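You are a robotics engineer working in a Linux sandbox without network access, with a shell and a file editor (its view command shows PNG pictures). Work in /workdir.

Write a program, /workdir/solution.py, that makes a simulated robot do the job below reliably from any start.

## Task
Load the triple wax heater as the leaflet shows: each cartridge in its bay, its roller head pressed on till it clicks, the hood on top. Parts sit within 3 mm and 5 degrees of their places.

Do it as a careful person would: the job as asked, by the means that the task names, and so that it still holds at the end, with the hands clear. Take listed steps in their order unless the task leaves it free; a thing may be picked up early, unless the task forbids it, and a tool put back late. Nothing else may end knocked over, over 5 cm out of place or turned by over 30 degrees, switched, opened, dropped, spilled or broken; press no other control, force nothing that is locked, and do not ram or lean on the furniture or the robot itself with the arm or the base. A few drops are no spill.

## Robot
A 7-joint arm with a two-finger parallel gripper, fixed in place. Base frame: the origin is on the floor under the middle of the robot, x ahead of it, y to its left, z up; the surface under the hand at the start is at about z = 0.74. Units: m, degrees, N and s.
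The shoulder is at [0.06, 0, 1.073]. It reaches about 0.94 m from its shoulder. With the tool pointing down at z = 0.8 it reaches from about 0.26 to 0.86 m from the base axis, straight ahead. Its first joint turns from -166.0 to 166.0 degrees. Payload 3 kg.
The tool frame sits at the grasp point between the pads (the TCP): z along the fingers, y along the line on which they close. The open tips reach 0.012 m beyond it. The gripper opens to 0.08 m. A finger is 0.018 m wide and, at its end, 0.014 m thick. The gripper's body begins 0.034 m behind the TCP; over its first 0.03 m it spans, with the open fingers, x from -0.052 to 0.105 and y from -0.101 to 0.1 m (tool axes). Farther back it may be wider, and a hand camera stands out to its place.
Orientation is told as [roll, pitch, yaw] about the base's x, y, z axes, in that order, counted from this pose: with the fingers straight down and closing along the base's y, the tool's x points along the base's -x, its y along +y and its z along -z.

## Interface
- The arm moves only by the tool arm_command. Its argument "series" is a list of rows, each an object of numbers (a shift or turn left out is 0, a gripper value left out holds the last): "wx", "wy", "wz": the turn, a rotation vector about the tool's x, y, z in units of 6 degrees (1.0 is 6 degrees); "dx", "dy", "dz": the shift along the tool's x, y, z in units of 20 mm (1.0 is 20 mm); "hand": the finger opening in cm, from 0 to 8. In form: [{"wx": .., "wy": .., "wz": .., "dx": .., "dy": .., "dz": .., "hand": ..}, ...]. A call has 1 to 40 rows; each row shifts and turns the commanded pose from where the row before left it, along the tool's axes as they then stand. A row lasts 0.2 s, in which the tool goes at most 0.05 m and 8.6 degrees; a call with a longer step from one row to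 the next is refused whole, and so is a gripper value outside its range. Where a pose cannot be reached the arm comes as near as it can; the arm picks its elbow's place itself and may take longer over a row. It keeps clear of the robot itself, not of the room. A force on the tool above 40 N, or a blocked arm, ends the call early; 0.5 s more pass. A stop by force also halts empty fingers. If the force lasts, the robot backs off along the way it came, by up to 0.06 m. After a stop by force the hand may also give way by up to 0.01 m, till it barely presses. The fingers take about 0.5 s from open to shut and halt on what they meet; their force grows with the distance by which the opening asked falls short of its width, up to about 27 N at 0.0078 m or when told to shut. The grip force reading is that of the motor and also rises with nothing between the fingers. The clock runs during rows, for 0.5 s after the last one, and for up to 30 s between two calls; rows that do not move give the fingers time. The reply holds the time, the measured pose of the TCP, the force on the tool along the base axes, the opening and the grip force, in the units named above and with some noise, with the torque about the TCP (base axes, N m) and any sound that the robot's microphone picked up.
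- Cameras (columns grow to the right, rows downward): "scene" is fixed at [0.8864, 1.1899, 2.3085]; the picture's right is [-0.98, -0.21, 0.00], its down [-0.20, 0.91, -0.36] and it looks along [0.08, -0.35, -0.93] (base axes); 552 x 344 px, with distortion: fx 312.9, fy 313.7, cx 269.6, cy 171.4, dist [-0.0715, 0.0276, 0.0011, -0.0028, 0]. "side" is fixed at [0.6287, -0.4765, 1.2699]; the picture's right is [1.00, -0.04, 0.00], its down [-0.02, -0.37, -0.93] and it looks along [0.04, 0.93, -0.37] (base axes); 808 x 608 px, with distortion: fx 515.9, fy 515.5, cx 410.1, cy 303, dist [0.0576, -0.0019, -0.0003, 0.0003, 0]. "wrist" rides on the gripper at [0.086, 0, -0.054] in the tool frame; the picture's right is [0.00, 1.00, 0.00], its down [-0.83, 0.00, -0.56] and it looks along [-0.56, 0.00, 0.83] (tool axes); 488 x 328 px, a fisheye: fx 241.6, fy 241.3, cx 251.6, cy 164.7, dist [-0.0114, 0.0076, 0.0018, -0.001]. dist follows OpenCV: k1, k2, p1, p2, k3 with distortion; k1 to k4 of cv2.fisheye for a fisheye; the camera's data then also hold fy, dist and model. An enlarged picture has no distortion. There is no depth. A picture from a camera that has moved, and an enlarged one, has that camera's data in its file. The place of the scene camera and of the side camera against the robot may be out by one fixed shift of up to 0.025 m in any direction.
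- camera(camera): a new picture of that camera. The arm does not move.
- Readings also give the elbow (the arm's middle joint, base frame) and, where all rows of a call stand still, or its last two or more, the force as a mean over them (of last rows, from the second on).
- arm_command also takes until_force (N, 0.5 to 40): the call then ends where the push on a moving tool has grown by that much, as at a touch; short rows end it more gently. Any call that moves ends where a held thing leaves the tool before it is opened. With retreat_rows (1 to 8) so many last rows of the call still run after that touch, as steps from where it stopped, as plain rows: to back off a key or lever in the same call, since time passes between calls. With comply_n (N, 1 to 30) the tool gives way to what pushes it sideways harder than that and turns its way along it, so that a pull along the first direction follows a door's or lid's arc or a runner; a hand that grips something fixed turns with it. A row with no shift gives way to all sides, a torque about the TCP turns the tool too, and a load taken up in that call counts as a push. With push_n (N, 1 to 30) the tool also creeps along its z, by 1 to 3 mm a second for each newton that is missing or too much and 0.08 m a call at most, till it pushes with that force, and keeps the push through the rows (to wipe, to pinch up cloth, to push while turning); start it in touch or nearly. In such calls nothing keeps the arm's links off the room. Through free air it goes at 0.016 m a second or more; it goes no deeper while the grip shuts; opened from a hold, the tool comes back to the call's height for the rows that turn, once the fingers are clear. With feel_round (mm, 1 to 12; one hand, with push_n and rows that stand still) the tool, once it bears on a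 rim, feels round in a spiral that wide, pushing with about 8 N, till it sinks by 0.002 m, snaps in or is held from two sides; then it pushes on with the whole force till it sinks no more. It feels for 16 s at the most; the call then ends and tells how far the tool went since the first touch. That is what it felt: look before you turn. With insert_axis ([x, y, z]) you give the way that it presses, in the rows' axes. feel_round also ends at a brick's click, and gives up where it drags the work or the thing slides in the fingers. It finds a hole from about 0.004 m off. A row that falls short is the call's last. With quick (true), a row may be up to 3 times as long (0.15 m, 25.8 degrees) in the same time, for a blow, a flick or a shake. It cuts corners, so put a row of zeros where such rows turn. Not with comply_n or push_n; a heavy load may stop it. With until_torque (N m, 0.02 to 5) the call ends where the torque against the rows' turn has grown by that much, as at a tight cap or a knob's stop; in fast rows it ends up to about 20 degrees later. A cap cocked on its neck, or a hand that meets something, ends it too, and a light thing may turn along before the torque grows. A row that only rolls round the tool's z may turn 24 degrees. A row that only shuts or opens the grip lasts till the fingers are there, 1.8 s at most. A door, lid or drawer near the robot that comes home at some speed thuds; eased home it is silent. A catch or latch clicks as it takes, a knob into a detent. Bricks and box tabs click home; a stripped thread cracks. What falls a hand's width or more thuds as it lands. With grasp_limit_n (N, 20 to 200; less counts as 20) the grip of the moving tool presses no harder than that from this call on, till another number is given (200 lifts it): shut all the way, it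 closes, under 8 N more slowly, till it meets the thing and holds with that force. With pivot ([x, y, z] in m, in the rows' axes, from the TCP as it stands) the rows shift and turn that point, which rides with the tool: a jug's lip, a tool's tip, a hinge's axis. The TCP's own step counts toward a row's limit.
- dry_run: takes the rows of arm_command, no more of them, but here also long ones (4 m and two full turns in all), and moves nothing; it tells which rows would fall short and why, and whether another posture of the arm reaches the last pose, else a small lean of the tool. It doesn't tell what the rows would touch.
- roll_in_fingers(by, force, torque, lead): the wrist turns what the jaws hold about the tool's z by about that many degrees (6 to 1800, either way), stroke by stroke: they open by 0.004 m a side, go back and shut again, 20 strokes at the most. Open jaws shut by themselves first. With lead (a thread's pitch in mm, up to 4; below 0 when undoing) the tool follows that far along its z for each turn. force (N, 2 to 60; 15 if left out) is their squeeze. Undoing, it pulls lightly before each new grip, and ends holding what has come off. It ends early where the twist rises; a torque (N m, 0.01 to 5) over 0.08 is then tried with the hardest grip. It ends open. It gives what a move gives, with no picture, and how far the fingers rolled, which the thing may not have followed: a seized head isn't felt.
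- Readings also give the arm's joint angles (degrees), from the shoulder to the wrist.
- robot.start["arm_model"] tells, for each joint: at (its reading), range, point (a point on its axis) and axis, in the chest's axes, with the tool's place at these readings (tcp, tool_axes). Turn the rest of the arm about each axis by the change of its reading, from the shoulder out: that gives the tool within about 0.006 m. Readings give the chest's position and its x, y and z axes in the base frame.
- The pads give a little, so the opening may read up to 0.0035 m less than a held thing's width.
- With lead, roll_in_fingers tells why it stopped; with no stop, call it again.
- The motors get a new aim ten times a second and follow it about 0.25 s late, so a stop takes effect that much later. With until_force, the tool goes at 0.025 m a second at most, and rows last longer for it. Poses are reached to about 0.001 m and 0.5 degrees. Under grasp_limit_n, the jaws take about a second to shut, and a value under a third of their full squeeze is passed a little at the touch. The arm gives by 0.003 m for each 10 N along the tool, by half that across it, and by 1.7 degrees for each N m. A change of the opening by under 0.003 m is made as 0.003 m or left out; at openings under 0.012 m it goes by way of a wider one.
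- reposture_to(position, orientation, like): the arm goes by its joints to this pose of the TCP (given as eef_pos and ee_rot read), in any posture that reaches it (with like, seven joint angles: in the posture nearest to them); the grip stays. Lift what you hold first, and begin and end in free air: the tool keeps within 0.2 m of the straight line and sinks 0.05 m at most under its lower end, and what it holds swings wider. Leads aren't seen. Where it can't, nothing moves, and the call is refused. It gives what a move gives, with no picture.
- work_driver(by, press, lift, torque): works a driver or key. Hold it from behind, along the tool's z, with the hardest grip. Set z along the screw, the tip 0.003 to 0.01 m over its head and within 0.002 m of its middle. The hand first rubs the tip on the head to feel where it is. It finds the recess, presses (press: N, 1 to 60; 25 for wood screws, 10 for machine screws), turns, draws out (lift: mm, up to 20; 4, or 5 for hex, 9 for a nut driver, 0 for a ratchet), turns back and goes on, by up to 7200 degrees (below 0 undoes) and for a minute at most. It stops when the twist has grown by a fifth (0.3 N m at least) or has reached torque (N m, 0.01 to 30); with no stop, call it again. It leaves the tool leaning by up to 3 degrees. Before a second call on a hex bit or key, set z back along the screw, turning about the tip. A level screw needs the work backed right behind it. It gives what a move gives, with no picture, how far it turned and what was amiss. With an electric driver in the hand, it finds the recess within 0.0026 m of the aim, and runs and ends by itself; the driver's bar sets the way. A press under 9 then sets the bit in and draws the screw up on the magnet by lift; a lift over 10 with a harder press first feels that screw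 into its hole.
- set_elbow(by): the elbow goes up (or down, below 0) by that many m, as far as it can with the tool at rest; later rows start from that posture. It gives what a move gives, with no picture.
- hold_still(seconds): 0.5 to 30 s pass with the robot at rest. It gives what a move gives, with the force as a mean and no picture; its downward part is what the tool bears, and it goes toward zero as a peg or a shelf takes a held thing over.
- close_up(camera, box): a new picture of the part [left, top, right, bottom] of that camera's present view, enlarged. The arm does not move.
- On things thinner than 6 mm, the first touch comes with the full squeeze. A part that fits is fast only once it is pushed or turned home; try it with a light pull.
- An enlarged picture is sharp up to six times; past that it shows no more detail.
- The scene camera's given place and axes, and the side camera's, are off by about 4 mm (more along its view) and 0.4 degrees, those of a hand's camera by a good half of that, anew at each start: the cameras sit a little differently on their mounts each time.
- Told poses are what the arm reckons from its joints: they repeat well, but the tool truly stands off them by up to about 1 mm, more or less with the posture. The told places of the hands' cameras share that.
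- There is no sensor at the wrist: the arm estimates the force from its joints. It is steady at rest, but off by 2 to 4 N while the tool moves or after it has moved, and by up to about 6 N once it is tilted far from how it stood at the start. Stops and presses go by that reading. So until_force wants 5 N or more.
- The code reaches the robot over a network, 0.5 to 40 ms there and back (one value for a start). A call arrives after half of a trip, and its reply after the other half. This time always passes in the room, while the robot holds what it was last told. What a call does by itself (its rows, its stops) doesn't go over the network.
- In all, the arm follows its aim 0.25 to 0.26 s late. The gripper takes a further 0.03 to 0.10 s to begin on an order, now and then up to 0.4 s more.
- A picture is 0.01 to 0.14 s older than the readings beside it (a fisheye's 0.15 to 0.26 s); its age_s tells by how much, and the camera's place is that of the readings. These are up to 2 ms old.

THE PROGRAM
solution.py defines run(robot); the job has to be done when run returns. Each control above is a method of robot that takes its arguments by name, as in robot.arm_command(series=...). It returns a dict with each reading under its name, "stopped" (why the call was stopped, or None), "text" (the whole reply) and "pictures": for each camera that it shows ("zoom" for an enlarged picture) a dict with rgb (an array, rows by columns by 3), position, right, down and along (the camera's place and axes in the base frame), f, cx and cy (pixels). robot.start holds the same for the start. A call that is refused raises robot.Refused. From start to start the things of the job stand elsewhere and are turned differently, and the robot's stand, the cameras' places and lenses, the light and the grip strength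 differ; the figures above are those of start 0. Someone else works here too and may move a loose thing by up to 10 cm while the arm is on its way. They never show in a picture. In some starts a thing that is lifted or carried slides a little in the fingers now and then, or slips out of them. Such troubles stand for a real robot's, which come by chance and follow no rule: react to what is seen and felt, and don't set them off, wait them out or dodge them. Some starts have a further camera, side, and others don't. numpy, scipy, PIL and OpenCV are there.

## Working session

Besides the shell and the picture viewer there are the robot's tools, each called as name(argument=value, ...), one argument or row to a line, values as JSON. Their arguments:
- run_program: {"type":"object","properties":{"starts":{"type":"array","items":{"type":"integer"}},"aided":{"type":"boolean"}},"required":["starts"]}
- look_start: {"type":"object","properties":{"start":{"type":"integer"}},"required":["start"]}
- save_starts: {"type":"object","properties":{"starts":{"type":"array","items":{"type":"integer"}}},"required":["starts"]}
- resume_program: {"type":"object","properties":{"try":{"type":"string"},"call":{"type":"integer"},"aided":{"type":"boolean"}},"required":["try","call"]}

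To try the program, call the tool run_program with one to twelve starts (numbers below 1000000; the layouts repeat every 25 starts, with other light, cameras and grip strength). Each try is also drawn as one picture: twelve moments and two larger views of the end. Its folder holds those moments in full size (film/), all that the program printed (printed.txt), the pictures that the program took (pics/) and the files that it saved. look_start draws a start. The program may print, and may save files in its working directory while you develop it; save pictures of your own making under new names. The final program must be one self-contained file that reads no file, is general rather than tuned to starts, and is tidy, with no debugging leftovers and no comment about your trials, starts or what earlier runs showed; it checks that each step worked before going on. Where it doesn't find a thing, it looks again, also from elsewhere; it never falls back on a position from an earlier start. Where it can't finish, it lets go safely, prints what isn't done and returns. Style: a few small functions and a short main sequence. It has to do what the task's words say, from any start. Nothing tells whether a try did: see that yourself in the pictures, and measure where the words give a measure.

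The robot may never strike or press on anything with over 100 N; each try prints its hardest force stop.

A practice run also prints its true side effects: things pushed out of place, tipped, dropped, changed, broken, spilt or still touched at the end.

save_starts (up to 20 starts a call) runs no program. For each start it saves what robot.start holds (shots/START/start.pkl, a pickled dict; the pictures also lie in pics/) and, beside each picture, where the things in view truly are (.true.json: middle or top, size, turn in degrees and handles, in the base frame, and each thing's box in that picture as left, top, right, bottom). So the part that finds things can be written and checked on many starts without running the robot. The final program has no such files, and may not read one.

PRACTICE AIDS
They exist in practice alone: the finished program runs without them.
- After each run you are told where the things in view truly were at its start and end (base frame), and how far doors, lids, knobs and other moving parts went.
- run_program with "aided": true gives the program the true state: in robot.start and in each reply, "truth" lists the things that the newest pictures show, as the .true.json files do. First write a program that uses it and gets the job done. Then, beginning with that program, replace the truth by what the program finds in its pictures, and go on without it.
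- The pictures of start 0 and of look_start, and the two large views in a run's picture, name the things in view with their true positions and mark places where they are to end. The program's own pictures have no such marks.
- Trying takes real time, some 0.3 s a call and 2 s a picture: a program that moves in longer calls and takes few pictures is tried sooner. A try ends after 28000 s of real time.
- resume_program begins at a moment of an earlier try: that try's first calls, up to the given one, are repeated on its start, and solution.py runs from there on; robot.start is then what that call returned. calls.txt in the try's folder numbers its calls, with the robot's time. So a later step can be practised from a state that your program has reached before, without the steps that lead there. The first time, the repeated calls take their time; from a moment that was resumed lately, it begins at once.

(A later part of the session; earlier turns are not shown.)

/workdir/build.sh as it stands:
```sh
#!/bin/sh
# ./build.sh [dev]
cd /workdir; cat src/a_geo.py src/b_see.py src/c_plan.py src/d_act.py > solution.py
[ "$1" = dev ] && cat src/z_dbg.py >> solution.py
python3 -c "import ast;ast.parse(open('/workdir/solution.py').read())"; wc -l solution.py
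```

```bash
cd /workdir; cat src/c_plan.py
```

```text
# ---------------------------------------------------------------- planning

HOVER, LIFT = 0.075, 0.04
POINT = Shape([block(2, 2, -1, 1, UNSEEN)])


class Kinematics:
    """The arm's model. Joint angles are in degrees, one posture to a row."""

    def __init__(self, start):
        model, chest = start["arm_model"], np.array(start["chest position"])
        self.zero, (self.low, self.high) = np.array(model["at"]), np.array(model["range"]).T
        self.axes, self.points = unit(np.array(model["axis"])), model["point"] + chest
        self.tool = frame(Rotation.from_matrix(np.transpose(model["tool_axes"])).as_matrix(), model["tcp"] + chest)

    def chain(self, joints):
        """The tool's pose, and a point on each joint's axis, and these axes."""
        link, points, axes = np.eye(4), [], []
        for axis, point, angle in zip(self.axes, self.points, np.radians(joints - self.zero).T):
            turned = rotation(angle[:, None] * axis)
            link = link @ frame(turned, point - turned @ point)
            points.append(link[:, :3, :3] @ point + link[:, :3, 3])
            axes.append(link[:, :3, :3] @ axis)
        return link @ self.tool, np.stack(points, 1), np.stack(axes, 1)

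    def solve(self, hands, seed=None):
        """Postures for hand poses, with the elbow on top or as in the seed, and the degrees they keep from any limit."""
        heading, yaw = azimuth(hands[:, :3, 3]), hands @ HAND_DOWN
        yaw = np.degrees(np.arctan2(yaw[:, 1, 0] - yaw[:, 0, 1], yaw[:, 0, 0] + yaw[:, 1, 1]))
        joints = np.outer(heading, [1, 0, 0, 0, 0, 0, 1]) - np.outer(yaw, [0, 0, 0, 0, 0, 0, 1]) + [0, 20, 0, 105, 0, 55, 0]
        joints = joints if seed is None else joints * 0 + seed
        for _ in range(14):
            tool, points, axes = self.chain(joints)
            miss, axes[:, 2] = difference(hands, tool), 0
            slopes = np.concatenate([np.cross(axes, tool[:, None, :3, 3] - points), axes], 2)
            step = np.linalg.solve(slopes @ slopes.swapaxes(1, 2) + 3e-4 * np.eye(7), slopes @ miss[..., None])[..., 0]
            joints = joints + np.degrees(step / np.maximum(abs(step).max(1, keepdims=True) / 0.5, 1))
        if seed is None:
            joints[:, 6] = (joints[:, 6] - self.low[6] + 16) % 360 + self.low[6] - 16
        return joints, np.minimum(joints - self.low, self.high - joints).min(1) * (norm(miss) < 5e-4)


def gaps(poses, shape, things, far=0.05):
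    """How far a shape stays from the things at each of its poses, up to far; by separating axes between their boxes."""
    result = np.full(len(poses), far)
    own, own_halves = poses[:, None] @ shape.boxes[0], shape.boxes[1]
    for thing in things:
        for box, halves in zip(inverse(thing.pose @ thing.shape.boxes[0]), thing.shape.boxes[1]):
            centres = own[..., :3, 3] @ box[:3, :3].T + box[:3, 3]
            pose, piece = np.nonzero(norm((abs(centres) - halves).clip(0)) - norm(own_halves) < result[:, None])
            sides = (box[:3, :3] @ own[pose, piece, :3, :3]).swapaxes(1, 2)
            crossed = np.cross(sides[:, :, None], np.eye(3)).reshape(-1, 9, 3)
            axes = np.concatenate([sides, sides * 0 + np.eye(3), unit(crossed)], 1)
            apart = (abs(axes @ centres[pose, piece, :, None])[..., 0] - abs(axes) @ halves
                     - (abs(axes @ sides.swapaxes(1, 2)) * own_halves[piece, None]).sum(2))
            np.minimum.at(result, pose, apart.max(1))
    return result


def arm_gaps(kinematics, joints, things):
    """How far the wrist and the forearm stay from the things and the table, up to 5 cm."""
    points = kinematics.chain(joints)[1]
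    balls = (points[:, 6], 0.06), (points[:, 5], 0.075), (0.65 * points[:, 5] + 0.35 * points[:, 3], 0.09)
    return np.min([np.minimum(gaps(frame(position=centre), POINT, things, radius + 0.05), centre[:, 2] - TABLE_Z) - radius
                   for centre, radius in balls], 0)


def crowding(gap, least, tight):
    """A cost that is 1 at a tight gap and endless below the least one."""
    return np.where(gap < least, np.inf, (tight / np.maximum(gap, 1e-4)) ** 2)


def lean_costs(hands, limit=72):
    lean = tilt(hands @ HAND_DOWN)
    return np.where(lean < limit, (lean / 60) ** 2, np.inf)


def stance_costs(kinematics, hands, opening, things, costs, strictness=1.0):
    """The costs, plus what speaks against bringing the hand straight down to each pose."""
    shape = hand_shape(opening)
    costs = costs + crowding(shape.lowest(hands) - TABLE_Z, 0.002 * (4 * strictness - 3), 0.002) + lean_costs(hands, 80 - 8 * strictness)
    for height, least in ((0, 0.0015), (0.02, 0.0015), (0.045, 0.0015), (HOVER, 0.004)):
        live = np.flatnonzero(np.isfinite(costs))
        costs[live] += crowding(gaps(shift(z=height) @ hands[live], shape, things), least * strictness, 0.003)
    for height in (0, HOVER):
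        live = np.flatnonzero(np.isfinite(costs))
        if len(live):
            joints, room = kinematics.solve(shift(z=height) @ hands[live])
            from_straight = np.minimum(joints[:, 3] - 30, joints[:, 5])
            costs[live] += crowding(np.minimum(room, from_straight), 10 * strictness, 12)
            costs[live] += crowding(arm_gaps(kinematics, joints, things), 0.005 * strictness, 0.01)
    return costs


def free_spots(scene, part, count=6):
    """Roomy places near a part, well inside the table and within easy reach, with costs that vary once it is much handled."""
    points = np.stack(np.meshgrid(np.arange(-0.6, 0.8, 0.04), np.arange(-0.7, 0.7, 0.04), [TABLE_Z]), -1).reshape(-1, 3)
    reach = norm((points - SHOULDER)[:, :2])
    points = points[(scene.inset(points) > 0.1) & (reach > 0.38) & (reach < 0.68)]
    room = gaps(frame(position=points), POINT, scene.known(part), 0.2)
    costs = crowding(room, 0.04, 0.09) + 2 * norm(points - part.centre) + crowding(scene.inset(points), 0, 0.22)
    costs += RANDOM.random(len(costs)) * max(part.handled - 3, 0) / 2
    best = np.argsort(costs)[:count]
    return points[best], costs[best]


@dataclass(eq=False)
class Move:
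    """How a part is to be held (the hand's pose in its frame, width and opening in mm), and where it is to go."""
    part: Part
    grasp: np.ndarray = None
    width: float = 0.0
    opening: int = 0
    goal: np.ndarray = None
    seats: bool = False
    cost: float = np.inf

    def grip(self):
        return Grip(self.width, self.grasp[None], np.zeros(1))

    def over_goal(self):
        return shift(z=self.part.headroom if self.seats else LIFT) @ self.goal @ self.grasp


def cheapest(moves):
    return min(moves, key=lambda move: move.cost)


def best_goal(kinematics, scene, part, held, opening, goals, seats=False):
    """The cheapest move that brings a part, held by one of the grasps, to the goal that goes with that grasp."""
    costs = stance_costs(kinematics, goals @ held.grasps, opening, scene.known(part), held.costs)
    if not np.isfinite(costs).any():
        return Move(part)
    best = costs.argmin()
    return Move(part, held.grasps[best], held.width, opening, goals[best], seats, costs[best])


def seating(kinematics, scene, part, held, opening):
    """The best move into a part's seat; a hard push wants a nearly upright hand."""
    lean = tilt(held.grasps @ HAND_DOWN)
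    chosen = np.flatnonzero(lean < (19 if part.force > 10 else 40)).repeat(2)
    goals, grasps = scene.heater.pose @ part.seat @ ACROSS[np.arange(len(chosen)) % 2], held.grasps[chosen]
    costs = (held.costs + (lean / 20) ** 2)[chosen]
    costs += crowding(gaps(goals @ grasps, hand_shape(held.width), scene.known(part)), 0.0003, 0.0003)
    return best_goal(kinematics, scene, part, Grip(held.width, grasps, costs), opening, goals, seats=True)


def retaking_costs(kinematics, part, goals, things, costs):
    """The costs, plus what speaks against taking a part up again from each goal: to seat it, or to stand it up if it lies."""
    lying, option = tilt(goals) > 45, part.grips[0]
    toward_top = turn("z", np.degrees(np.arctan2(goals[:, 1, 2], goals[:, 0, 2])) + 180) @ turn("y", -33)
    slanted = frame(position=part.shape.centre(goals) + 0.02 * UP) @ toward_top @ HAND_DOWN
    from_above = levelled(goals) @ ACROSS[:, None] @ option.grasps[np.argmin(option.costs + tilt(option.grasps @ HAND_DOWN))]
    ways = [(slanted, 80, lying)] + [(hands, option.width + 20, ~lying) for hands in from_above]
    return np.min([stance_costs(kinematics, hands, opening, things, np.where(applies, costs, np.inf))
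                   for hands, opening, applies in ways], 0)


def setting_down(kinematics, scene, part, held, opening):
    """The best move onto a free spot of the table."""
    stands, costs = (np.array(column) for column in zip(*part.stands, (frame(part.pose[:3, :3]), AS_IT_IS)))
    stands = shift(z=-part.shape.lowest(stands)) @ stands
    hands = stands[:, None] @ held.grasps
    costs = costs[:, None] + held.costs + 9 * abs(hands[..., 2, 1]) + crowding(hand_shape(opening).lowest(hands), 0.0022, 0.002)
    spots, spot_costs = free_spots(scene, part)
    best = np.argsort((costs + lean_costs(hands)).ravel())[:5]
    best, spot, yaw = (index.ravel() for index in np.meshgrid(best, range(len(spots)), np.arange(0, 360, 20)))
    stand, grasp = np.unravel_index(best, costs.shape)
    goals, things = frame(position=spots[spot]) @ turn("z", yaw) @ stands[stand], scene.known(part)
    costs = costs[stand, grasp] + spot_costs[spot] + 0.1 * norm(difference(goals, part.pose)[:, 3:])
    costs += crowding(gaps(goals, part.shape, things), 0.015, 0.02)
    costs = retaking_costs(kinematics, part, goals, things, costs)
    return best_goal(kinematics, scene, part, Grip(held.width, held.grasps[grasp], costs), opening, goals)


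def placing(kinematics, scene, part, held, opening, due):
    """The best move for a part that is held by one of the grasps: into its seat if it is due, or else onto the table."""
    move = seating(kinematics, scene, part, held, opening) if due and held.width == part.grips[0].width else Move(part)
    if move.cost > held.costs.min() + UPRIGHT:
        move = cheapest([move, setting_down(kinematics, scene, part, held, opening)])
    return move


def reach_costs(kinematics, scene, part, hands, opening, costs, hand):
    """The costs, plus what speaks against reaching for a part in these ways: travel, crowding and earlier mishaps."""
    away = difference(shift(z=HOVER) @ hands, hand)
    costs = costs + 0.1 * norm(away[:, 3:]) + 0.7 * ~is_near(away)
    costs += sum(5 * is_near(difference(hands, mishap) / 2) for mishap in part.mishaps)
    return stance_costs(kinematics, hands, opening, scene.known(part), costs)


def best_pick(kinematics, scene, part, hand, due):
    """The best way to pick a part up and to bring it nearer to its seat."""
    moves = [Move(part)]
    for option, slack in ((option, slack) for option in part.grips for slack in (20, 9)):
        hands, opening = part.pose @ option.grasps, round(option.width + slack)
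        live = np.flatnonzero(np.isfinite(lean_costs(hands)) & (abs(hands[:, 2, 1]) < 0.6))
        costs = option.costs[live] + crowding(gaps(hands[live], hand_shape(opening), [part]), 0.002, 0.003)
        costs = reach_costs(kinematics, scene, part, hands[live], opening, costs, hand)
        if costs.min(initial=np.inf) < cheapest(moves).cost:
            held = Grip(option.width, option.grasps[live[np.isfinite(costs)]], costs[np.isfinite(costs)])
            moves.append(placing(kinematics, scene, part, held, opening, due))
    return cheapest(moves)


def free_share(part, poses, things):
    """For each of its poses, the share of a part's upright grasps that are clear of the things."""
    clear = []
    for option in part.grips:
        shape, hands = hand_shape(option.width + 14), part.pose @ option.grasps
        for grasp in option.grasps[(tilt(hands @ HAND_DOWN) < 25) & (shape.lowest(hands) > TABLE_Z + 0.002)][::13]:
            clear.append(gaps(poses @ grasp, shape, things, 0.005) > 0.004)
    return np.sum(clear, 0) / max(len(clear), 1)


def promising_pushes(scene, part, count=8):
    """The shifts along the table that best begin a part's way to where it can be taken, and their costs."""
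    lengths = np.array([0.015, 0.03, 0.05, 0.07, 0.1, 0.13, 0.16, 0.2])
    ways = turn("z", np.arange(0, 360, 15))[:, None, :3, 0] * lengths[:, None]
    goals, things = frame(position=ways.reshape(-1, 3) + 0.003 * UP) @ part.pose, scene.known(part)
    centres = part.shape.centre(goals)
    overlap = (0.002 - gaps(goals, part.shape, things)).clip(0) + (0.06 - scene.inset(centres)).clip(0)
    costs = 60 * (norm((centres - SHOULDER)[:, :2]) - 0.68).clip(0) - 10 * np.sqrt(free_share(part, goals, things))
    costs = costs.reshape(len(ways), -1) + 25 * lengths + 200 * overlap.reshape(len(ways), -1).cumsum(1) + 9 * (lengths < 0.02)
    best = np.argsort(costs.min(1))[:count]
    return ways[best, costs[best].argmin(1).clip(None, 3)], costs[best].min(1)


def best_slide(kinematics, scene, part, hand, draws=60000):
    """The best of many random ways to slide a part with shut fingers: from behind it, or on top of a lying cartridge."""
    (pushes, costs), shut = promising_pushes(scene, part), hand_shape(0)
    push, height = RANDOM.integers(len(pushes), size=draws), RANDOM.choice([0.004, 0.013], draws)
    pushes, costs = pushes[push], costs[push] + 50 * height
    behind = RANDOM.uniform(0.015, part.shape.radius + 0.025, draws)
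    costs += 8 * (1 - abs(unit(pushes) @ part.pose[:3, :3]).max(1))
    if part in scene.cartridges and tilt(part.pose) > 45:
        behind[::20], height[::20] = 0, 2 * part.centre[2] - part.shape.lowest(part.pose) - TABLE_Z + 0.005
    hands = frame(rotation(RANDOM.normal(0, [0.5, 0.5, 0], (draws, 3))), part.centre - behind[:, None] * unit(pushes))
    hands = hands @ turn("z", RANDOM.uniform(0, 360, draws)) @ HAND_DOWN @ shift(z=-0.0122)
    hands = shift(z=TABLE_Z + height - shut.lowest(hands)) @ hands
    live = (abs(gaps(hands, shut, [part], 0.01) - 0.005) < 0.002) & (gaps(shift(z=0.02) @ hands, shut, [part], 0.01) > 0.003)
    hands, pushes, costs = hands[live], pushes[live], costs[live] + 2 * lean_costs(hands[live], 60)
    for share in (0, 0.25, 0.5, 0.75):
        costs += crowding(gaps(frame(position=share * pushes) @ hands, shut, scene.known(part), 0.01), 0.0015, 0.002)
    costs = reach_costs(kinematics, scene, part, hands, 0, costs, hand)
    return best_goal(kinematics, scene, part, Grip(0, inverse(part.pose) @ hands, costs), 0, frame(position=pushes) @ part.pose)


def next_move(kinematics, scene, due, hand):
    """A move for the first due part that can be taken; else one that takes a neighbour away, or slides a due part."""
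    near = [other for other in scene.known() if isinstance(other, Part) and other not in due and other.handled < 3
            and gaps(other.pose[None], other.shape, due, 0.1)[0] < 0.08]
    near.sort(key=lambda part: part is not scene.hood)
    moves = (best_pick(kinematics, scene, part, hand, part in due) for part in due + near)
    move = next((move for move in moves if move.goal is not None), None)
    return move or cheapest(best_slide(kinematics, scene, part, hand) for part in due)


def is_near(steps):
    return (norm(steps[..., :3]) < 0.02) & (norm(steps[..., 3:]) < 0.2)


def path_through(kinematics, postures, straight):
    """Postures along lines in joint space that ease out and in, spaced so that each step fits in a row.

    If straight, they are bent so that the grasp point keeps to straight lines; None where the arm cannot do so."""
    path, points = [postures[:1]], [kinematics.chain(postures[:1])[0][:, :3, 3]]
    for start, end in zip(postures, postures[1:]):
        hands = kinematics.chain(np.linspace(start, end, 9))[0]
        steps = difference(hands[1:], hands[:-1])
        count = int(8 * max(norm(steps[:, :3]).max() / 0.028, norm(steps[:, 3:]).max() / 0.09)) + 1
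        shares = (1 - np.cos(np.arange(1, count + 1) * np.pi / count)) / 2
        path.append(start + np.outer(shares, end - start))
        points.append(hands[0, :3, 3] + np.outer(shares, hands[-1, :3, 3] - hands[0, :3, 3]))
    path = np.vstack(path)
    if not straight:
        return path
    path, room = kinematics.solve(frame(kinematics.chain(path)[0][:, :3, :3], np.vstack(points)), path)
    return path if room.min() > 3 and abs(np.diff(path, axis=0)).max() < 16 else None


def paths(kinematics, joints, ends, straights):
    """Paths between two poses of the hand, direct or by way of higher and nearer ones, each with the height it adds."""
    postures = np.vstack([kinematics.solve(ends[:1], joints)[0], kinematics.solve(ends[1:])[0]])
    yield from ((0, path_through(kinematics, postures, straight)) for straight in straights)
    outward = (ends[:, :3, 3] - SHOULDER) * [1, 1, 0]
    for rise, reach in product((0, 0.04, 0.09, 0.15, 0.24), (1, 0.55)):
        vias = ends.copy()
        vias[:, :3, 3] -= unit(outward) * (norm(outward) - reach).clip(0)[:, None]
        vias[:, 2, 3] = ends[:, 2, 3].max() + rise
        vias, room = kinematics.solve(vias, postures)
        if room.min() > 0:
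            yield from ((rise, path_through(kinematics, np.insert(postures, 1, vias, 0), straight)) for straight in straights)


def routes(kinematics, scene, joints, ends, opening, held):
    """Hand paths between two poses that are clear of all things, best first. A held part keeps off the table's edge."""
    things, found = scene.known(held and held.part), []
    for rise, path in paths(kinematics, joints, ends, (False, True) if held else (False,)):
        if path is None:
            continue
        hands, cost = kinematics.chain(path)[0], len(path) / 30 + 3 * rise
        loads, gap = [(hand_shape(opening), hands)], arm_gaps(kinematics, path, things)
        if held:
            loads.append((held.part.shape, hands @ inverse(held.grasp)))
            cost += crowding(scene.inset(hands[:, :3, 3]).clip(0.01), 0, 0.25).mean()
        for shape, poses in loads:
            gap = np.min([gap, gaps(poses, shape, things), shape.lowest(poses) - TABLE_Z], 0)
        if gap.min() > min(0.012, 0.7 * gap[0], 0.7 * gap[-1]) or gap.min() == gap[0]:
            found.append((cost + crowding(gap.clip(0.003), 0, 0.012).sum() / 3, hands))
    return [hands for _, hands in sorted(found, key=lambda route: route[0])]
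```

```bash
cd /workdir; sed -n 1,290p src/d_act.py
```

```text
# ---------------------------------------------------------------- the arm


class Surprise(Exception):
    """Something is not as planned; the things named have to be found anew."""

    def __init__(self, what, *lost):
        super().__init__(what)
        self.lost = lost


def station(heading, reach, height, spin):
    """A pose of the hand, pointing down, by its place round the shoulder."""
    return shift(*SHOULDER) @ turn("z", heading) @ shift(reach, 0, height) @ turn("z", spin) @ HAND_DOWN


class Arm:
    """Moves the robot, and keeps its last reading and the move for which it holds a part."""

    def __init__(self, robot):
        self.robot, self.reading, self.kinematics, self.held = robot, robot.start, Kinematics(robot.start), None
        self.lens, self.heard_click = robot.start["pictures"]["wrist"], False
        self.camera_place = inverse(self.pose) @ camera_pose(self.lens)

    @property
    def pose(self):
        turned = Rotation.from_euler("xyz", self.reading["ee_rot"], degrees=True).as_matrix()
        return frame(turned, self.reading["eef_pos"]) @ HAND_DOWN

    @property
    def opening(self):
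        return round(1000 * self.reading["grip_width"])

    def rows(self, hands):
        steps = inverse(np.concatenate([self.pose[None], hands[:-1]])) @ hands
        values = np.c_[steps[:, :3, 3] / 0.02, np.degrees(rotation_vector(steps[:, :3, :3])) / 6]
        return [dict(zip(("dx", "dy", "dz", "wx", "wy", "wz"), map(float, row))) for row in values]

    def command(self, rows, **options):
        """Run rows; true if they were stopped early."""
        for first in range(0, len(rows), 40):
            self.reading = self.robot.arm_command(series=rows[first:first + 40], **options)
            self.heard_click |= "snap" in self.reading["text"]
            if self.held and ("left the tool" in str(self.reading["stopped"]) or self.opening < self.held.width / 2):
                part, self.held = self.held.part, None
                raise Surprise(f"the {part.name} slipped out of the fingers", part)
            if self.reading["stopped"]:
                return True
        return False

    def grip(self, opening):
        if abs(self.opening - opening) > 2:
            self.command([{"hand": min(opening, 80) / 10}])

    def line(self, goal, until_force=9, stride=0.015):
        """Go straight to a pose, slowly and only until a touch if a force is given; returns how far it stays short."""
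        step = difference(goal, self.pose)
        count = int(max(norm(step[:3]) / stride, norm(step[3:]) / 0.07)) + 1
        hands = nudged(self.pose, np.outer(np.r_[np.linspace(0, 1, count + 1)[1:], 1], step))
        self.command(self.rows(hands), **({"until_force": until_force} if until_force else {}))
        return norm(difference(goal, self.pose)[:3])

    def rise(self, height=HOVER):
        self.line(shift(z=height) @ self.pose, None)

    def feel_round(self):
        self.command([{}] * 5, push_n=7, feel_round=5, insert_axis=(-UP @ self.pose[:3, :3]).tolist())

    def can_follow(self, hands):
        sparse = hands[::-max(2, len(hands) // 30 + 1)][::-1]
        try:
            return "every row is in reach" in self.robot.dry_run(series=self.rows(sparse))["text"]
        except self.robot.Refused:
            return False

    def route(self, scene, goal):
        """Poses that lead to a goal through free air, or None."""
        found = routes(self.kinematics, scene, self.reading["joint angles"], np.array([self.pose, goal]), self.opening, self.held)
        return next((hands for hands in found if self.can_follow(hands[1:])), None)

    def unwind(self):
        """Rise high above the table and take up an easy posture."""
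        self.rise(max(1.1 - self.pose[2, 3], 0))
        heading = float(azimuth(self.pose[:3, 3]))
        hand = station(heading, 0.45, 1.15, 0)
        if self.pose[2, 3] > 1.03:
            with suppress(self.robot.Refused):
                self.reading = self.robot.reposture_to(position=hand[:3, 3].tolist(), orientation=[0, 0, heading],
                                                       like=self.kinematics.solve(hand[None])[0][0].tolist())

    def travel(self, scene, goal):
        if abs(self.reading["joint angles"][2]) > 35 and self.reading["joint angles"][1] > 10:
            self.reading = self.robot.set_elbow(by=0.3)
        hands = self.route(scene, goal)
        if hands is None:
            self.unwind()
            hands = self.route(scene, goal)
        if hands is None:
            raise Surprise("the arm has no clear way")
        if self.command(self.rows(hands[[*range(1, len(hands)), -1]])) or not is_near(difference(goal, self.pose)):
            raise Surprise("the arm was held up on its way")

    def view(self, scene, thing=None):
        """A picture of the wrist camera; enlarged round a thing if one is given, or None if that is out of sight."""
        if thing is None:
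            reply = self.robot.camera(camera="wrist")
        else:
            box = self.box_round(thing, self.pose)
            if box is None:
                return None
            reply = self.robot.close_up(camera="wrist", box=box)
        picture = next(iter(reply["pictures"].values()))
        if scene.balance is None:
            scene.set_balance(picture["rgb"])
        return View(picture, Thing("hand", hand_shape(self.opening), self.pose), scene)

    def box_round(self, thing, hand):
        local = apply(inverse(hand @ self.camera_place), thing.centre[None])[0]
        angle, (height, width) = np.arctan2(norm(local[:2]), local[2]), self.lens["rgb"].shape[:2]
        pixel = [self.lens["cx"], self.lens["cy"]] + self.lens["f"] * angle * unit(local[:2])
        if angle > 0.91 or not 15 < pixel[1] < height - 50 or norm(local) > 0.75:
            return None
        half = np.clip(self.lens["f"] * (thing.shape.radius + 0.025) / norm(local), 30, 160)
        return [int(edge) for edge in np.r_[pixel - half, pixel + half].clip(0, [width, height] * 2)]


# ---------------------------------------------------------------- looking

STATIONS = ((46, 0.68, 1.12, -90), (24, 0.5, 1.15, 0), (-18, 0.5, 1.15, 0), (-38, 0.66, 1.12, 90))
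OTHER_STATIONS = ((36, 0.6, 1.18, -70), (10, 0.58, 1.2, 0), (-6, 0.42, 1.12, 0), (-30, 0.58, 1.18, 70))
SLIDES = np.arange(0, 0.03, 0.007)


def table_heading(picture):
    """The azimuth of the table's middle, from a picture of the scene camera."""
    v, u = np.mgrid[:picture["rgb"].shape[0], :picture["rgb"].shape[1]]
    camera = camera_pose(picture)
    rays = np.dstack([u - picture["cx"], v - picture["cy"], u * 0 + picture["f"]]) @ camera[:3, :3].T
    points = camera[:3, 3] + rays * (TABLE_Z - camera[2, 3]) / rays[..., 2:]
    patches, _ = ndimage.label(table_pixels(picture["rgb"]) & (norm(points[..., :2]) < 1.2))
    return azimuth(points[patches == np.bincount(patches.ravel())[1:].argmax() + 1].mean(0))


def find_roughly(scene, views):
    """Find all things in whole pictures, beginning where they were last seen. Returns those that are newly found."""
    for thing in scene.known():
        pose, quality = fitted(thing, thing.pose, views)
        thing.pose = pose if sum(quality) > 0.8 * sum(thing.quality) else None
    lost = [thing for thing in scene.things if thing.pose is None]
    for thing in lost:
        pose, thing.quality = find(thing, views, likely_spots(thing, views), 3, 4 * thing.shape.flat)
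        thing.pose, thing.views = pose if sum(thing.quality) > 0.5 else None, views
        if thing is scene.heater and thing.pose is not None and not scene.calibrated:
            calibrate(scene, [thing], views, far_out=True)
    return [thing for thing in lost if thing.pose is not None and thing not in scene.fixtures]


def find_closely(scene, things, wide_views):
    """Settle the poses of things by their close-ups, and the first time the camera's place as well."""
    for thing in things:
        spot = apply(thing.pose, probes(thing.shape, thing.shape.colours[0])[0]).mean(0)
        known = fitted(thing, thing.pose, thing.views)
        fits = [known] if sum(known[1]) > 1.6 else [known, find(thing, thing.views, [spot], 8, 8)]
        thing.pose, quality = max(fits, key=lambda fit: sum(fit[1]))
        if sum(quality) < 0.8:
            thing.pose = None
        elif thing is scene.heater:
            thing.pose = thing.pose @ turn("z", 180 * (label_side(thing) < 0))
            thing.views = thing.views + wide_views
    if not scene.calibrated and scene.heater.pose is not None:
        calibrate(scene, [thing for thing in things if thing.pose is not None], wide_views)
        scene.calibrated = True
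    for thing in scene.known():
        if thing in scene.fixtures:
            thing.pose = refine(thing, thing.pose, wide_views, (12, 8, 6, 4, 3))
        thing.quality = match(thing, thing.pose, wide_views)


def look_from_both_sides(arm, scene, thing):
    """Two more close-ups of a thing that lies off to a side."""
    reach = np.clip(norm((thing.centre - SHOULDER)[:2]), 0.4, 0.68)
    for spin in (-70, 70):
        arm.travel(scene, station(azimuth(thing.centre), reach, 1.12, spin))
        thing.views += filter(None, [arm.view(scene, thing)])


def survey(arm, scene, stations):
    """Look the table over from above: whole pictures on the way out, close-ups of what was missing on the way back."""
    heading = table_heading(arm.robot.start["pictures"]["scene"])
    hands = [station(heading + side, *place) @ turn("y", 3.5) for side, *place in stations]
    hands = hands[::1 if azimuth(arm.pose[:3, 3]) > heading else -1]
    views = []
    arm.grip(80)
    for hand in hands:
        arm.travel(scene, hand)
        views.append(arm.view(scene))
    if scene.outline is None:
        scene.map_table(views)
    found = find_roughly(scene, views)
    for thing in found:
        thing.views = []
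    for hand in hands[::-1]:
        in_sight = [thing for thing in found if arm.box_round(thing, hand)]
        if in_sight:
            arm.travel(scene, hand)
        for thing in in_sight:
            thing.views += filter(None, [arm.view(scene, thing)])
    for thing in found:
        if len(thing.views) < 3:
            look_from_both_sides(arm, scene, thing)
    find_closely(scene, [thing for thing in found if thing.views], views)
    for thing in scene.things:
        thing.views = []
    scene.in_doubt = False


def look(arm, scene, part):
    """A whole picture and, if it is in sight, a close-up of a part."""
    return list(filter(None, [arm.view(scene), arm.view(scene, part)]))


def check_surroundings(scene, part, view):
    """Make sure that the things round a part are still there. Each of them may raise the alarm once."""
    for thing in scene.known(part):
        in_sight = norm(thing.centre - part.centre) < 0.3 and view.project(thing.centre)[2]
        if in_sight and not thing.missed and match(thing, thing.pose, [view])[0] < -0.2:
            thing.missed = True
            raise Surprise(f"the {thing.name} has moved", thing)


def is_fair(fit, shaded=False):
    """Whether close views do show a thing where it was fitted. Colours count for little in the hand's shadow."""
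    return sum(fit[1]) > (0.65 if shaded else 1.05) and fit[1][1] > 0.6


def accept(thing, fit, shaded=False):
    """Take over a fit that is up to the thing's standard. Each refusal eases that, as the picture may just be poor."""
    if not is_fair(fit, shaded) or fit[1][1] < thing.standard:
        thing.standard -= 0.04
        raise Surprise(f"the {thing.name} is not as expected", thing)
    thing.pose = fit[0]


def look_at_loose(arm, scene, part):
    """Measure a loose part. One view tells its distance poorly, so it is held to the table or a board if it fits there."""
    views = look(arm, scene, part)
    check_surroundings(scene, part, views[0])
    free = improved(part, part.pose, views, 8)
    on_board = part.shape.lowest(part.pose) + part.shape.lowest(free[0]) > 2 * TABLE_Z + BOARD
    pose = levelled(part.pose) if tilt(part.pose) < 12 else free[0]
    pose = shift(z=TABLE_Z + BOARD * on_board - part.shape.lowest(pose)) @ pose
    resting = improved(part, pose, views, 16, tether(pose, frame(position=part.shape.centre(pose)), RESTING))
    raised = part.shape.lowest(part.pose) > TABLE_Z + 0.025
    accept(part, free if raised or merit(resting) < merit(free) - 0.06 else resting)


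def look_at_held(arm, scene, move):
    """Measure how the held part sits in the fingers, and the heater if it is to go there.

    The part may have slid down, or turned. The camera tells a turn poorly, so that has to fit clearly better."""
    part, hand = move.part, arm.pose
    part.pose = hand @ inverse(move.grasp)
    views = look(arm, scene, part)
    fits = [fitted(part, pose, views, tether(pose, hand, UNTURNED)) for pose in shift(z=-SLIDES) @ part.pose]
    fits.append(improved(part, part.pose, views, 25, tether(part.pose, hand, BY_KNOB if part is scene.hood else IN_FINGERS)))
    doubts = np.r_[0.03 * (SLIDES > 0), 0.03 if part in scene.heads else 0.08]
    accept(part, fits[np.argmax(list(map(merit, fits)) - doubts)], shaded=True)
    move.grasp = inverse(part.pose) @ hand
    if move.seats and arm.opening < move.width - 4:
        raise Surprise(f"the {part.name} has slid so far that it hangs by its top")
    if move.seats:
        accept(scene.heater, improved(scene.heater, scene.heater.pose, views, 3), shaded=True)
        move.goal = seat_near(scene, part)


def seat_near(scene, part):
    """The part's seat, facing the way that the part does."""
    return max(scene.heater.pose @ part.seat @ ACROSS, key=lambda seat: seat[:3, 0] @ part.pose[:3, 0])


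# ---------------------------------------------------------------- handling


def approach(arm, scene, due):
    """Bring the hand over the part that is to move next; returns the move once a look from there bears it out."""
    move = next_move(arm.kinematics, scene, due, arm.pose)
    for _ in range(5):
        part, expected = move.part, move.part.pose
```

```bash
cd /workdir; sed -n 290,540p src/d_act.py; cat src/z_dbg.py
```

```text
        part, expected = move.part, move.part.pose
        if move.goal is None:
            raise Surprise(f"there is no way to take the {part.name}", part)
        arm.grip(move.opening)
        part.mishaps.append(expected @ move.grasp)
        arm.travel(scene, shift(z=HOVER) @ expected @ move.grasp)
        part.mishaps.pop()
        look_at_loose(arm, scene, part)
        if move.width > 0 or not is_near(5 * difference(part.pose, expected)):
            move = next_move(arm.kinematics, scene, due, arm.pose)
        if move.part is part and move.goal is not None and is_near(difference(shift(z=HOVER) @ part.pose @ move.grasp, arm.pose)):
            return move
    raise Surprise(f"no grasp of the {part.name} holds up to a look", part)


def slide(arm, scene, move):
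    """Slide a part along with the shut fingers, which stand behind it or bear on its top."""
    if move.part in scene.cartridges and hand_shape(0).lowest(arm.pose) > move.part.centre[2] + 0.008:
        arm.line(shift(z=-0.012) @ arm.pose, 6)
        arm.line(shift(z=-0.0025) @ arm.pose, None)
    way = difference(move.goal, move.part.pose)
    arm.line(nudged(arm.pose, way), 15)
    arm.line(nudged(arm.pose, -0.005 * unit(way)))


def take(arm, scene, move):
    """Lower the hand round the part, shut it, and lift the part; or slide the part, if that is the move."""
    part, hand = move.part, move.part.pose @ move.grasp
    part.mishaps.append(hand)
    arm.grip(move.opening)
    arm.line(shift(z=0.05) @ hand, None)
    if arm.line(hand) > 0.004:
        raise Surprise(f"the hand met something on its way down to the {part.name}", part)
    part.handled += 1
    if move.width == 0:
        slide(arm, scene, move)
        raise Surprise(f"the {part.name} has been slid aside", part)
    arm.grip(0)
    if not -5 < arm.opening - move.width < 3 or arm.line(shift(z=0.02) @ hand, 7) > 0.005:
        arm.line(hand)
        arm.grip(move.opening)
        raise Surprise(f"the {part.name} does not come up as planned", part)
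    part.mishaps.pop()
    arm.held = move
    arm.rise(LIFT - 0.02)


def carry(arm, scene, due):
    """Bring the held part over its goal, which is chosen anew if it no longer suits the way the part sits in the fingers."""
    for _ in range(4):
        move = arm.held
        arm.travel(scene, move.over_goal())
        look_at_held(arm, scene, move)
        held = move.grip()
        suits = np.isfinite(stance_costs(arm.kinematics, move.goal @ held.grasps, move.opening, scene.known(move.part), held.costs, 0.5))
        if suits[0] and is_near(difference(move.over_goal(), arm.pose)):
            return move
        if not suits[0]:
            other = placing(arm.kinematics, scene, move.part, held, move.opening, move.part in due)
            arm.held = move if other.goal is None else other
    raise Surprise(f"there is no way to place the {move.part.name}")


def let_go(arm, opening):
    """Take the load off the hand, open it and rise."""
    arm.held = None
    if arm.reading["force"][2] > 6:
        arm.rise((arm.reading["force"][2] - 3) / 2000)
    arm.grip(opening)
    arm.rise()


def set_down(arm, move):
    hand = move.goal @ move.grasp
    arm.line(shift(z=0.03) @ hand, None)
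    arm.line(shift(z=0.004) @ hand)
    arm.line(shift(z=-0.0005) @ hand, 6, stride=0.002)
    let_go(arm, move.opening)
    move.part.pose = levelled(move.goal) if tilt(move.goal) < 45 else move.goal


def line_up(arm, scene, move, twist):
    """Bring the held part just over its seat, by sight; returns the pose that the hand has once the part is home."""
    part, over = move.part, shift(z=move.part.depth + 0.007)
    for _ in range(3):
        if arm.line(over @ move.goal @ move.grasp) > 0.012:
            raise Surprise(f"the {part.name} met something on its way down", scene.heater)
        look_at_held(arm, scene, move)
        if norm(difference(over @ move.goal, part.pose) * [1, 1, 0.3, 0.05, 0.05, 0.05]) < 0.002:
            break
    hand = move.goal @ turn("z", twist) @ move.grasp
    arm.line(over @ hand)
    return hand


def push(arm, part, hand):
    """Push down toward a pose, and as far beyond as the arm gives; returns how far the hand stays above it."""
    arm.line(shift(z=-0.002 - part.force / 2600) @ hand, part.force, stride=0.0028)
    return arm.pose[2, 3] - hand[2, 3]


def push_home(arm, scene, move):
    """Push the held part into its seat. If it lands on the rim, feel round for the seat; failing that, look again."""
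    part = move.part
    for twist in (0, 0.7, -0.7):
        hand = line_up(arm, scene, move, twist)
        proud = push(arm, part, hand)
        if proud > part.depth - part.bite:
            arm.feel_round()
            proud = push(arm, part, shift(z=hand[2, 3] - arm.pose[2, 3]) @ arm.pose)
        if proud < part.depth - part.bite and norm(difference(arm.pose, hand)[:2]) < 0.008:
            let_go(arm, move.opening)
            part.pose = shift(z=proud) @ move.goal
            return
        arm.rise(0.01 + max(arm.reading["force"][2], 0) / 2000)
    raise Surprise(f"the {part.name} does not go into its seat")


def is_started(scene, part):
    """Whether a part has gone so far into its seat that it is to be pressed, and no longer pulled."""
    off = difference(part.pose, seat_near(scene, part))
    return norm(off[:2]) < 0.006 and norm(off[3:]) < 0.25 and off[2] < part.depth - 0.002


def square(arm, scene, part):
    """Set upright a cartridge that leans in the mouth of its bay, by shutting the fingers on its ends."""
    seat = seat_near(scene, part)
    hands = shift(z=part.pose[2, 3] - seat[2, 3] + 0.092) @ seat @ ENDWISE @ HAND_DOWN
    hand = hands[arm.kinematics.solve(hands)[1].argmax()]
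    arm.grip(80)
    arm.travel(scene, shift(z=LIFT) @ hand)
    arm.line(hand)
    arm.grip(0)
    arm.line(shift(z=-0.02) @ hand, 20)
    let_go(arm, 70)
    part.pose = shift(z=part.pose[2, 3] - seat[2, 3]) @ seat


def press(arm, scene, part):
    """Press on a part's top with the fingertips; returns how far it then stands above its seat."""
    seat = seat_near(scene, part)
    top = seat @ shift(z=part.shape.highest(np.eye(4)) + 0.0122) @ ACROSS @ HAND_DOWN
    hand = min(top, key=lambda hand: norm(difference(hand, arm.pose)[3:]))
    arm.grip(0)
    arm.travel(scene, shift(z=part.depth + 0.02) @ hand)
    arm.line(shift(z=-0.015) @ hand, 34, stride=0.0024)
    proud = arm.pose[2, 3] - hand[2, 3]
    arm.rise()
    part.pose = shift(z=proud) @ seat
    return proud


def looks_home(arm, scene, part):
    """Whether the pictures show a part all the way down in its seat; a fainter match will do if it was felt to be there."""
    if not arm.box_round(part, arm.pose):
        return False
    views = look(arm, scene, part)
    accept(scene.heater, improved(scene.heater, scene.heater.pose, views, 3), shaded=True)
    seat = seat_near(scene, part)
    fit = improved(part, seat, views, 8, tether(seat, seat, IN_SEAT))
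    felt_home = abs(part.pose[2, 3] - seat[2, 3]) < 0.002
    return (is_fair(fit) or felt_home and fit[1][1] > 0.45) and abs(fit[0][2, 3] - seat[2, 3]) < 0.0022


def press_home(arm, scene, part):
    """Press a started part down; false if it sticks. If it gives way but does not end at its seat, it is not what it seemed."""
    height = part.pose[2, 3]
    for _ in range(3):
        proud = press(arm, scene, part)
        if abs(proud) < 0.0025:
            return True
        if proud > 0.035:
            square(arm, scene, part)
    if proud < 0 or abs(height - part.pose[2, 3]) > 0.004:
        raise Surprise(f"the {part.name} does not press home", part)
    return False


def settle(arm, scene, part):
    """Make sure that a part which has gone into its seat is home, a head with its click, by pressing it if need be."""
    home = looks_home(arm, scene, part) and (arm.heard_click or part not in scene.heads)
    home = home or part is not scene.hood and press_home(arm, scene, part)
    if home:
        scene.mount_on_heater(part)
        arm.heard_click = False
    return home


def recover(arm, scene):
    """Get the hand free and empty: a held part is set down on a free spot, or else where it is."""
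    move = arm.held
    with suppress(Surprise):
        arm.rise()
        if move:
            move.part.pose = arm.pose @ inverse(move.grasp)
            safe = setting_down(arm.kinematics, scene, move.part, move.grip(), move.opening)
            if safe.goal is not None:
                arm.travel(scene, shift(z=HOVER) @ safe.goal @ move.grasp)
    if arm.held:
        arm.held = None
        arm.line(shift(z=TABLE_Z - 0.01 - move.part.shape.lowest(arm.pose @ inverse(move.grasp))) @ arm.pose, 6)
        let_go(arm, move.opening)
    if move:
        move.part.pose = None


def advance(arm, scene, due):
    """One step toward getting the due parts into their seats; true once one of them is home."""
    if scene.in_doubt:
        survey(arm, scene, STATIONS)
    if any(thing.pose is None for thing in due + [scene.heater]):
        survey(arm, scene, OTHER_STATIONS)
    found = [part for part in due if part.pose is not None]
    if not found or scene.heater.pose is None:
        raise Surprise("not all that is needed is in sight")
    if any(is_started(scene, part) and settle(arm, scene, part) for part in found):
        return True
    take(arm, scene, approach(arm, scene, sorted(found, key=lambda part: not part.handled)))
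    move = carry(arm, scene, found)
    if move.seats:
        push_home(arm, scene, move)
    else:
        set_down(arm, move)
    return False


def install_one(arm, scene, due):
    """Get one of the due parts home, or give up in the end. After a surprise, get free and look the table over again."""
    for _ in range(24):
        try:
            if advance(arm, scene, due):
                return True
        except Surprise as surprise:
            print(f"Looking again: {surprise}.")
            recover(arm, scene)
            scene.in_doubt = True
            for thing in surprise.lost:
                thing.pose = None
    return False


def run(robot):
    arm, scene = Arm(robot), Scene()
    for group in (scene.cartridges,) * 3 + (scene.heads,) * 3 + ([scene.hood],):
        if not install_one(arm, scene, [part for part in group if part in scene.things]):
            break
    left = [thing.name for thing in scene.things if isinstance(thing, Part)]
    print(f"Not installed: {', '.join(left)}." if left else "The heater is loaded.")


# ---- development hooks (not part of the final program)
import pickle, time, traceback, resource
LOG, _T0 = [], time.time()
_KEYS = {'roller': 'roller head board', 'cartridge': 'cartridge board', 'heater': 'triple'}
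_TRUTH, _OUT, _print = {}, [], print
def print(*a, **k): _OUT.append(' '.join(map(str, a)))
def _note(*a): print('[%4.0f]' % _ARM[0].reading['clock'], *a, flush=True)
def _err(t):
    k = t.name.split()[0]; k = _KEYS.get(k, k)
    g = next((v for n, v in _TRUTH.items() if k in n), None)
    if g is None or t.pose is None: return ''
    c = t.pose @ np.r_[0, 0, g['size'][2] / 2, 1]; yaw = np.degrees(np.arctan2(t.pose[1, 0], t.pose[0, 0]))
    return 'err(%.1f %.1f %.1f y%.1f t%.1f)' % (*(c[:3] - g['centre']) * 1e3, (yaw - g['yaw'] + 90) % 180 - 90, tilt(t.pose) - g['tilt'])
_ARM, _SC = [], []
class _Robot:
    def __init__(s, r): s.r, s.start, s.Refused, s.n = r, r.start, r.Refused, 0
    def __getattr__(s, name):
        def call(**kw):
            r = getattr(s.r, name)(**kw); s.n += 1
            for t in r.get('truth') or []: _TRUTH[t['name']] = t
            if r.get('pictures'):
                a, sc = _ARM[0], _SC[0]
                pc = next(iter(r['pictures'].values()))
                LOG.append(dict(pic=dict(pc, rgb=cv2.imencode('.png', pc['rgb'])[1]), r={k: v for k, v in a.reading.items() if k != 'pictures'}, truth=r.get('truth'), n=s.n,
                                poses={t.name: t.pose for t in sc.things}, mount=sc.mount, balance=sc.balance, held=a.held and (a.held.part.name, a.held.grasp), tag=name))
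            heard = [l for l in r['text'].split('\n') if l.startswith('heard')]
            if name == 'dry_run':
                if 'every row is in reach' not in r['text']: _note('DRY', r['text'][:150].replace('\n', ' '))
            elif name == 'reposture_to': _note('UNWIND', _ARM[0].reading['joint angles'], '->', r['joint angles'], r['stopped'])
            elif name == 'set_elbow': _note('elbow', _ARM[0].reading['joint angles'], '->', r['joint angles'], r['stopped'])
            elif heard or r.get('stopped'): _note('  #%d' % s.n, heard, str(r.get('stopped'))[:60], r.get('force'))
            return r
        return call
def _wrap(name, before=None, after=None):
    f = globals()[name]
    def g(*a, **k):
        if before: before(*a, **k)
        r = f(*a, **k)
        if after: after(r, *a, **k)
        return r
    globals()[name] = g
_Arm, _Scene = Arm, Scene
def Arm(robot): _ARM.append(_Arm(_Robot(robot))); return _ARM[0]
def Scene(): _SC.append(_Scene()); return _SC[0]
def _after_survey(r, arm, sc, st):
    _note('survey #%d' % arm.robot.n, 'mount', np.round(difference(sc.mount, np.eye(4)) * np.repeat([1e3, 57.3], 3), 1))
    for t in sc.things: print('        ', t.name, 'None' if t.pose is None else '%s t%.0f q%.2f %.2f %s' % (np.round(t.centre, 3), tilt(t.pose), *t.quality, _err(t)))
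_wrap('survey', after=_after_survey)
def _acc(thing, fit, shaded=False):
    old = thing.pose; d = difference(fit[0], old); thing.pose = fit[0]; e = _err(thing); thing.pose = old
    _note('   look L%d #%d %s q%.2f %.2f d%.1fmm %.1fdeg %s' % (len(LOG), _ARM[0].robot.n, thing.name, *fit[1], norm(thing.shape.centre(fit[0]) - thing.centre) * 1e3, norm(d[3:]) * 57.3, e))
_wrap('accept', before=_acc)
_improved, _LAST = improved, [None]
def improved(*a): _LAST[0] = _improved(*a); return _LAST[0]
def _home(r, arm, sc, p):
    if _LAST[0]: _note('   seat L%d %s %s q%.2f %.2f dz %.1f click %s' % (len(LOG), p.name, r, *_LAST[0][1], (_LAST[0][0][2, 3] - seat_near(sc, p)[2, 3]) * 1e3, arm.heard_click))
_wrap('looks_home', before=lambda *a: _LAST.__setitem__(0, None), after=_home)
def _mv(m): return '%s t%.0f c%.1f w%d/%d l%.0f>%.0f %s' % (m.part.name, tilt(m.part.pose), m.cost, m.width, m.opening, tilt(m.part.pose @ m.grasp @ HAND_DOWN), tilt(m.goal @ m.grasp @ HAND_DOWN), 'SEAT' if m.seats else 't%.0f %s' % (tilt(m.goal), np.round(m.goal[:2, 3], 2)))
_wrap('take', before=lambda arm, sc, m: _note('TAKE #%d' % arm.robot.n, _mv(m), 'q', np.round(arm.reading['joint angles'])), after=lambda r, arm, sc, m: _note('   holds', arm.opening, arm.reading['gripper_force']))
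def _let(arm, opening):
    m = arm.held
    if m is None: return _note('   let go #%d' % arm.robot.n)
    goal = seat_near(_SC[0], m.part) if m.seats else m.goal
    d = difference(arm.pose @ inverse(m.grasp), goal); _note('   let go #%d' % arm.robot.n, 'off', np.round(d[:3] @ goal[:3, :3] * 1e3, 1), np.round(d[3:] @ goal[:3, :3] * 57.3, 1), arm.reading['force'])
_wrap('let_go', before=_let)
_wrap('square', before=lambda *a: _note('   SQUARE'))
_wrap('push', after=lambda r, arm, p, h: _note('   push -> %.1f' % (r * 1e3)))
_wrap('settle', after=lambda r, arm, sc, p: _note('SEATED' if r else 'NOT HOME', p.name))
_wrap('press', after=lambda r, arm, sc, p: _note('   PRESS -> %.1f' % (r * 1e3)))
_N = [0]
class _Enough(Exception): pass
def _cap(arm, sc):
    _N[0] += 1
    if _N[0] > MAX_SURPRISES or arm.reading['clock'] > 1900: raise _Enough
_wrap('recover', before=_cap)
MAX_SURPRISES, DROP = 12, 0.0
_RNG, _travel, _NDROP = [], _Arm.travel, [0]
def _dropping_travel(arm, scene, goal):
    if not _RNG: _RNG.append(np.random.default_rng(int(arm.robot.start['pictures']['wrist']['rgb'].sum())))
    if arm.held and _NDROP[0] < 6 and not is_near(difference(goal, arm.pose)) and _RNG[0].random() < DROP * (1.5 if arm.held.seats else 0.5):
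        hands = arm.route(scene, goal)
        if hands is not None:
            share = _RNG[0].random() ** 0.6; _NDROP[0] += 1
            arm.command(arm.rows(hands[1:2 + int(share * (len(hands) - 1))]))
            part, arm.held = arm.held.part, None
            arm.command([{'hand': min(8, arm.opening / 10 + 1.5)}])
            _note('TEST DROP', part.name, 'at %.2f' % share, np.round(arm.pose[:3, 3], 3))
            raise Surprise(f'test drop of the {part.name}', part)
    _travel(arm, scene, goal)
_Arm.travel = _dropping_travel
_run = run
def run(robot):
    try: _run(robot)
    except _Enough: print('DEV CAP; left:', [t.name for t in _SC[0].things if isinstance(t, Part)])
    except Exception: traceback.print_exc(); print(traceback.format_exc())
    finally:
        pickle.dump(LOG, open('log.pkl', 'wb')); open('full.txt', 'w').write('\n'.join(_OUT))
        _print('\n'.join(l for l in _OUT if l.startswith(('Looking', 'The heater', 'Not inst', 'DEV'))), 'real %.0f cpu %.0f rss %.0f' % (time.time() - _T0, time.process_time(), resource.getrusage(resource.RUSAGE_SELF).ru_maxrss / 1024))
```

```bash
cd /workdir; ./build.sh dev; rm -rf src_022; cp -r src src_022; cat brief.sh show.sh; df -h /workdir | tail -1
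```

```text
1747 solution.py
#!/bin/sh
# ./brief.sh NNN : only the unusual lines of each try
for d in runs/$1_*; do echo "== $d"; grep -v '^         ' $d/full.txt | grep -v 'heater q0.[5-9]' | grep -E 'Looking|DEV|Trace|Error|NOT HOME|PRESS|UNWIND|DRY|TEST|limit|push -> [2-9]|push -> [1-9][0-9]|w0/0|c[3-9][0-9]\.|q-|q0\.[0-9]* 0\.[0-6]|loaded|Not inst|err\([^)]*([2-9]|[1-9][0-9])\.' | cut -c1-135; done
#!/bin/sh
# ./show.sh RUN : condensed log
grep -v -e 'look L.*heater q0.[5-9]' -e rested runs/$1/full.txt | sed -e 's/stopped in row \([0-9]*\): the force on the tool changed by as much a/touch r\1/' | cut -c1-170
/dev/vda        252G  6.9G   75G   9% /
```

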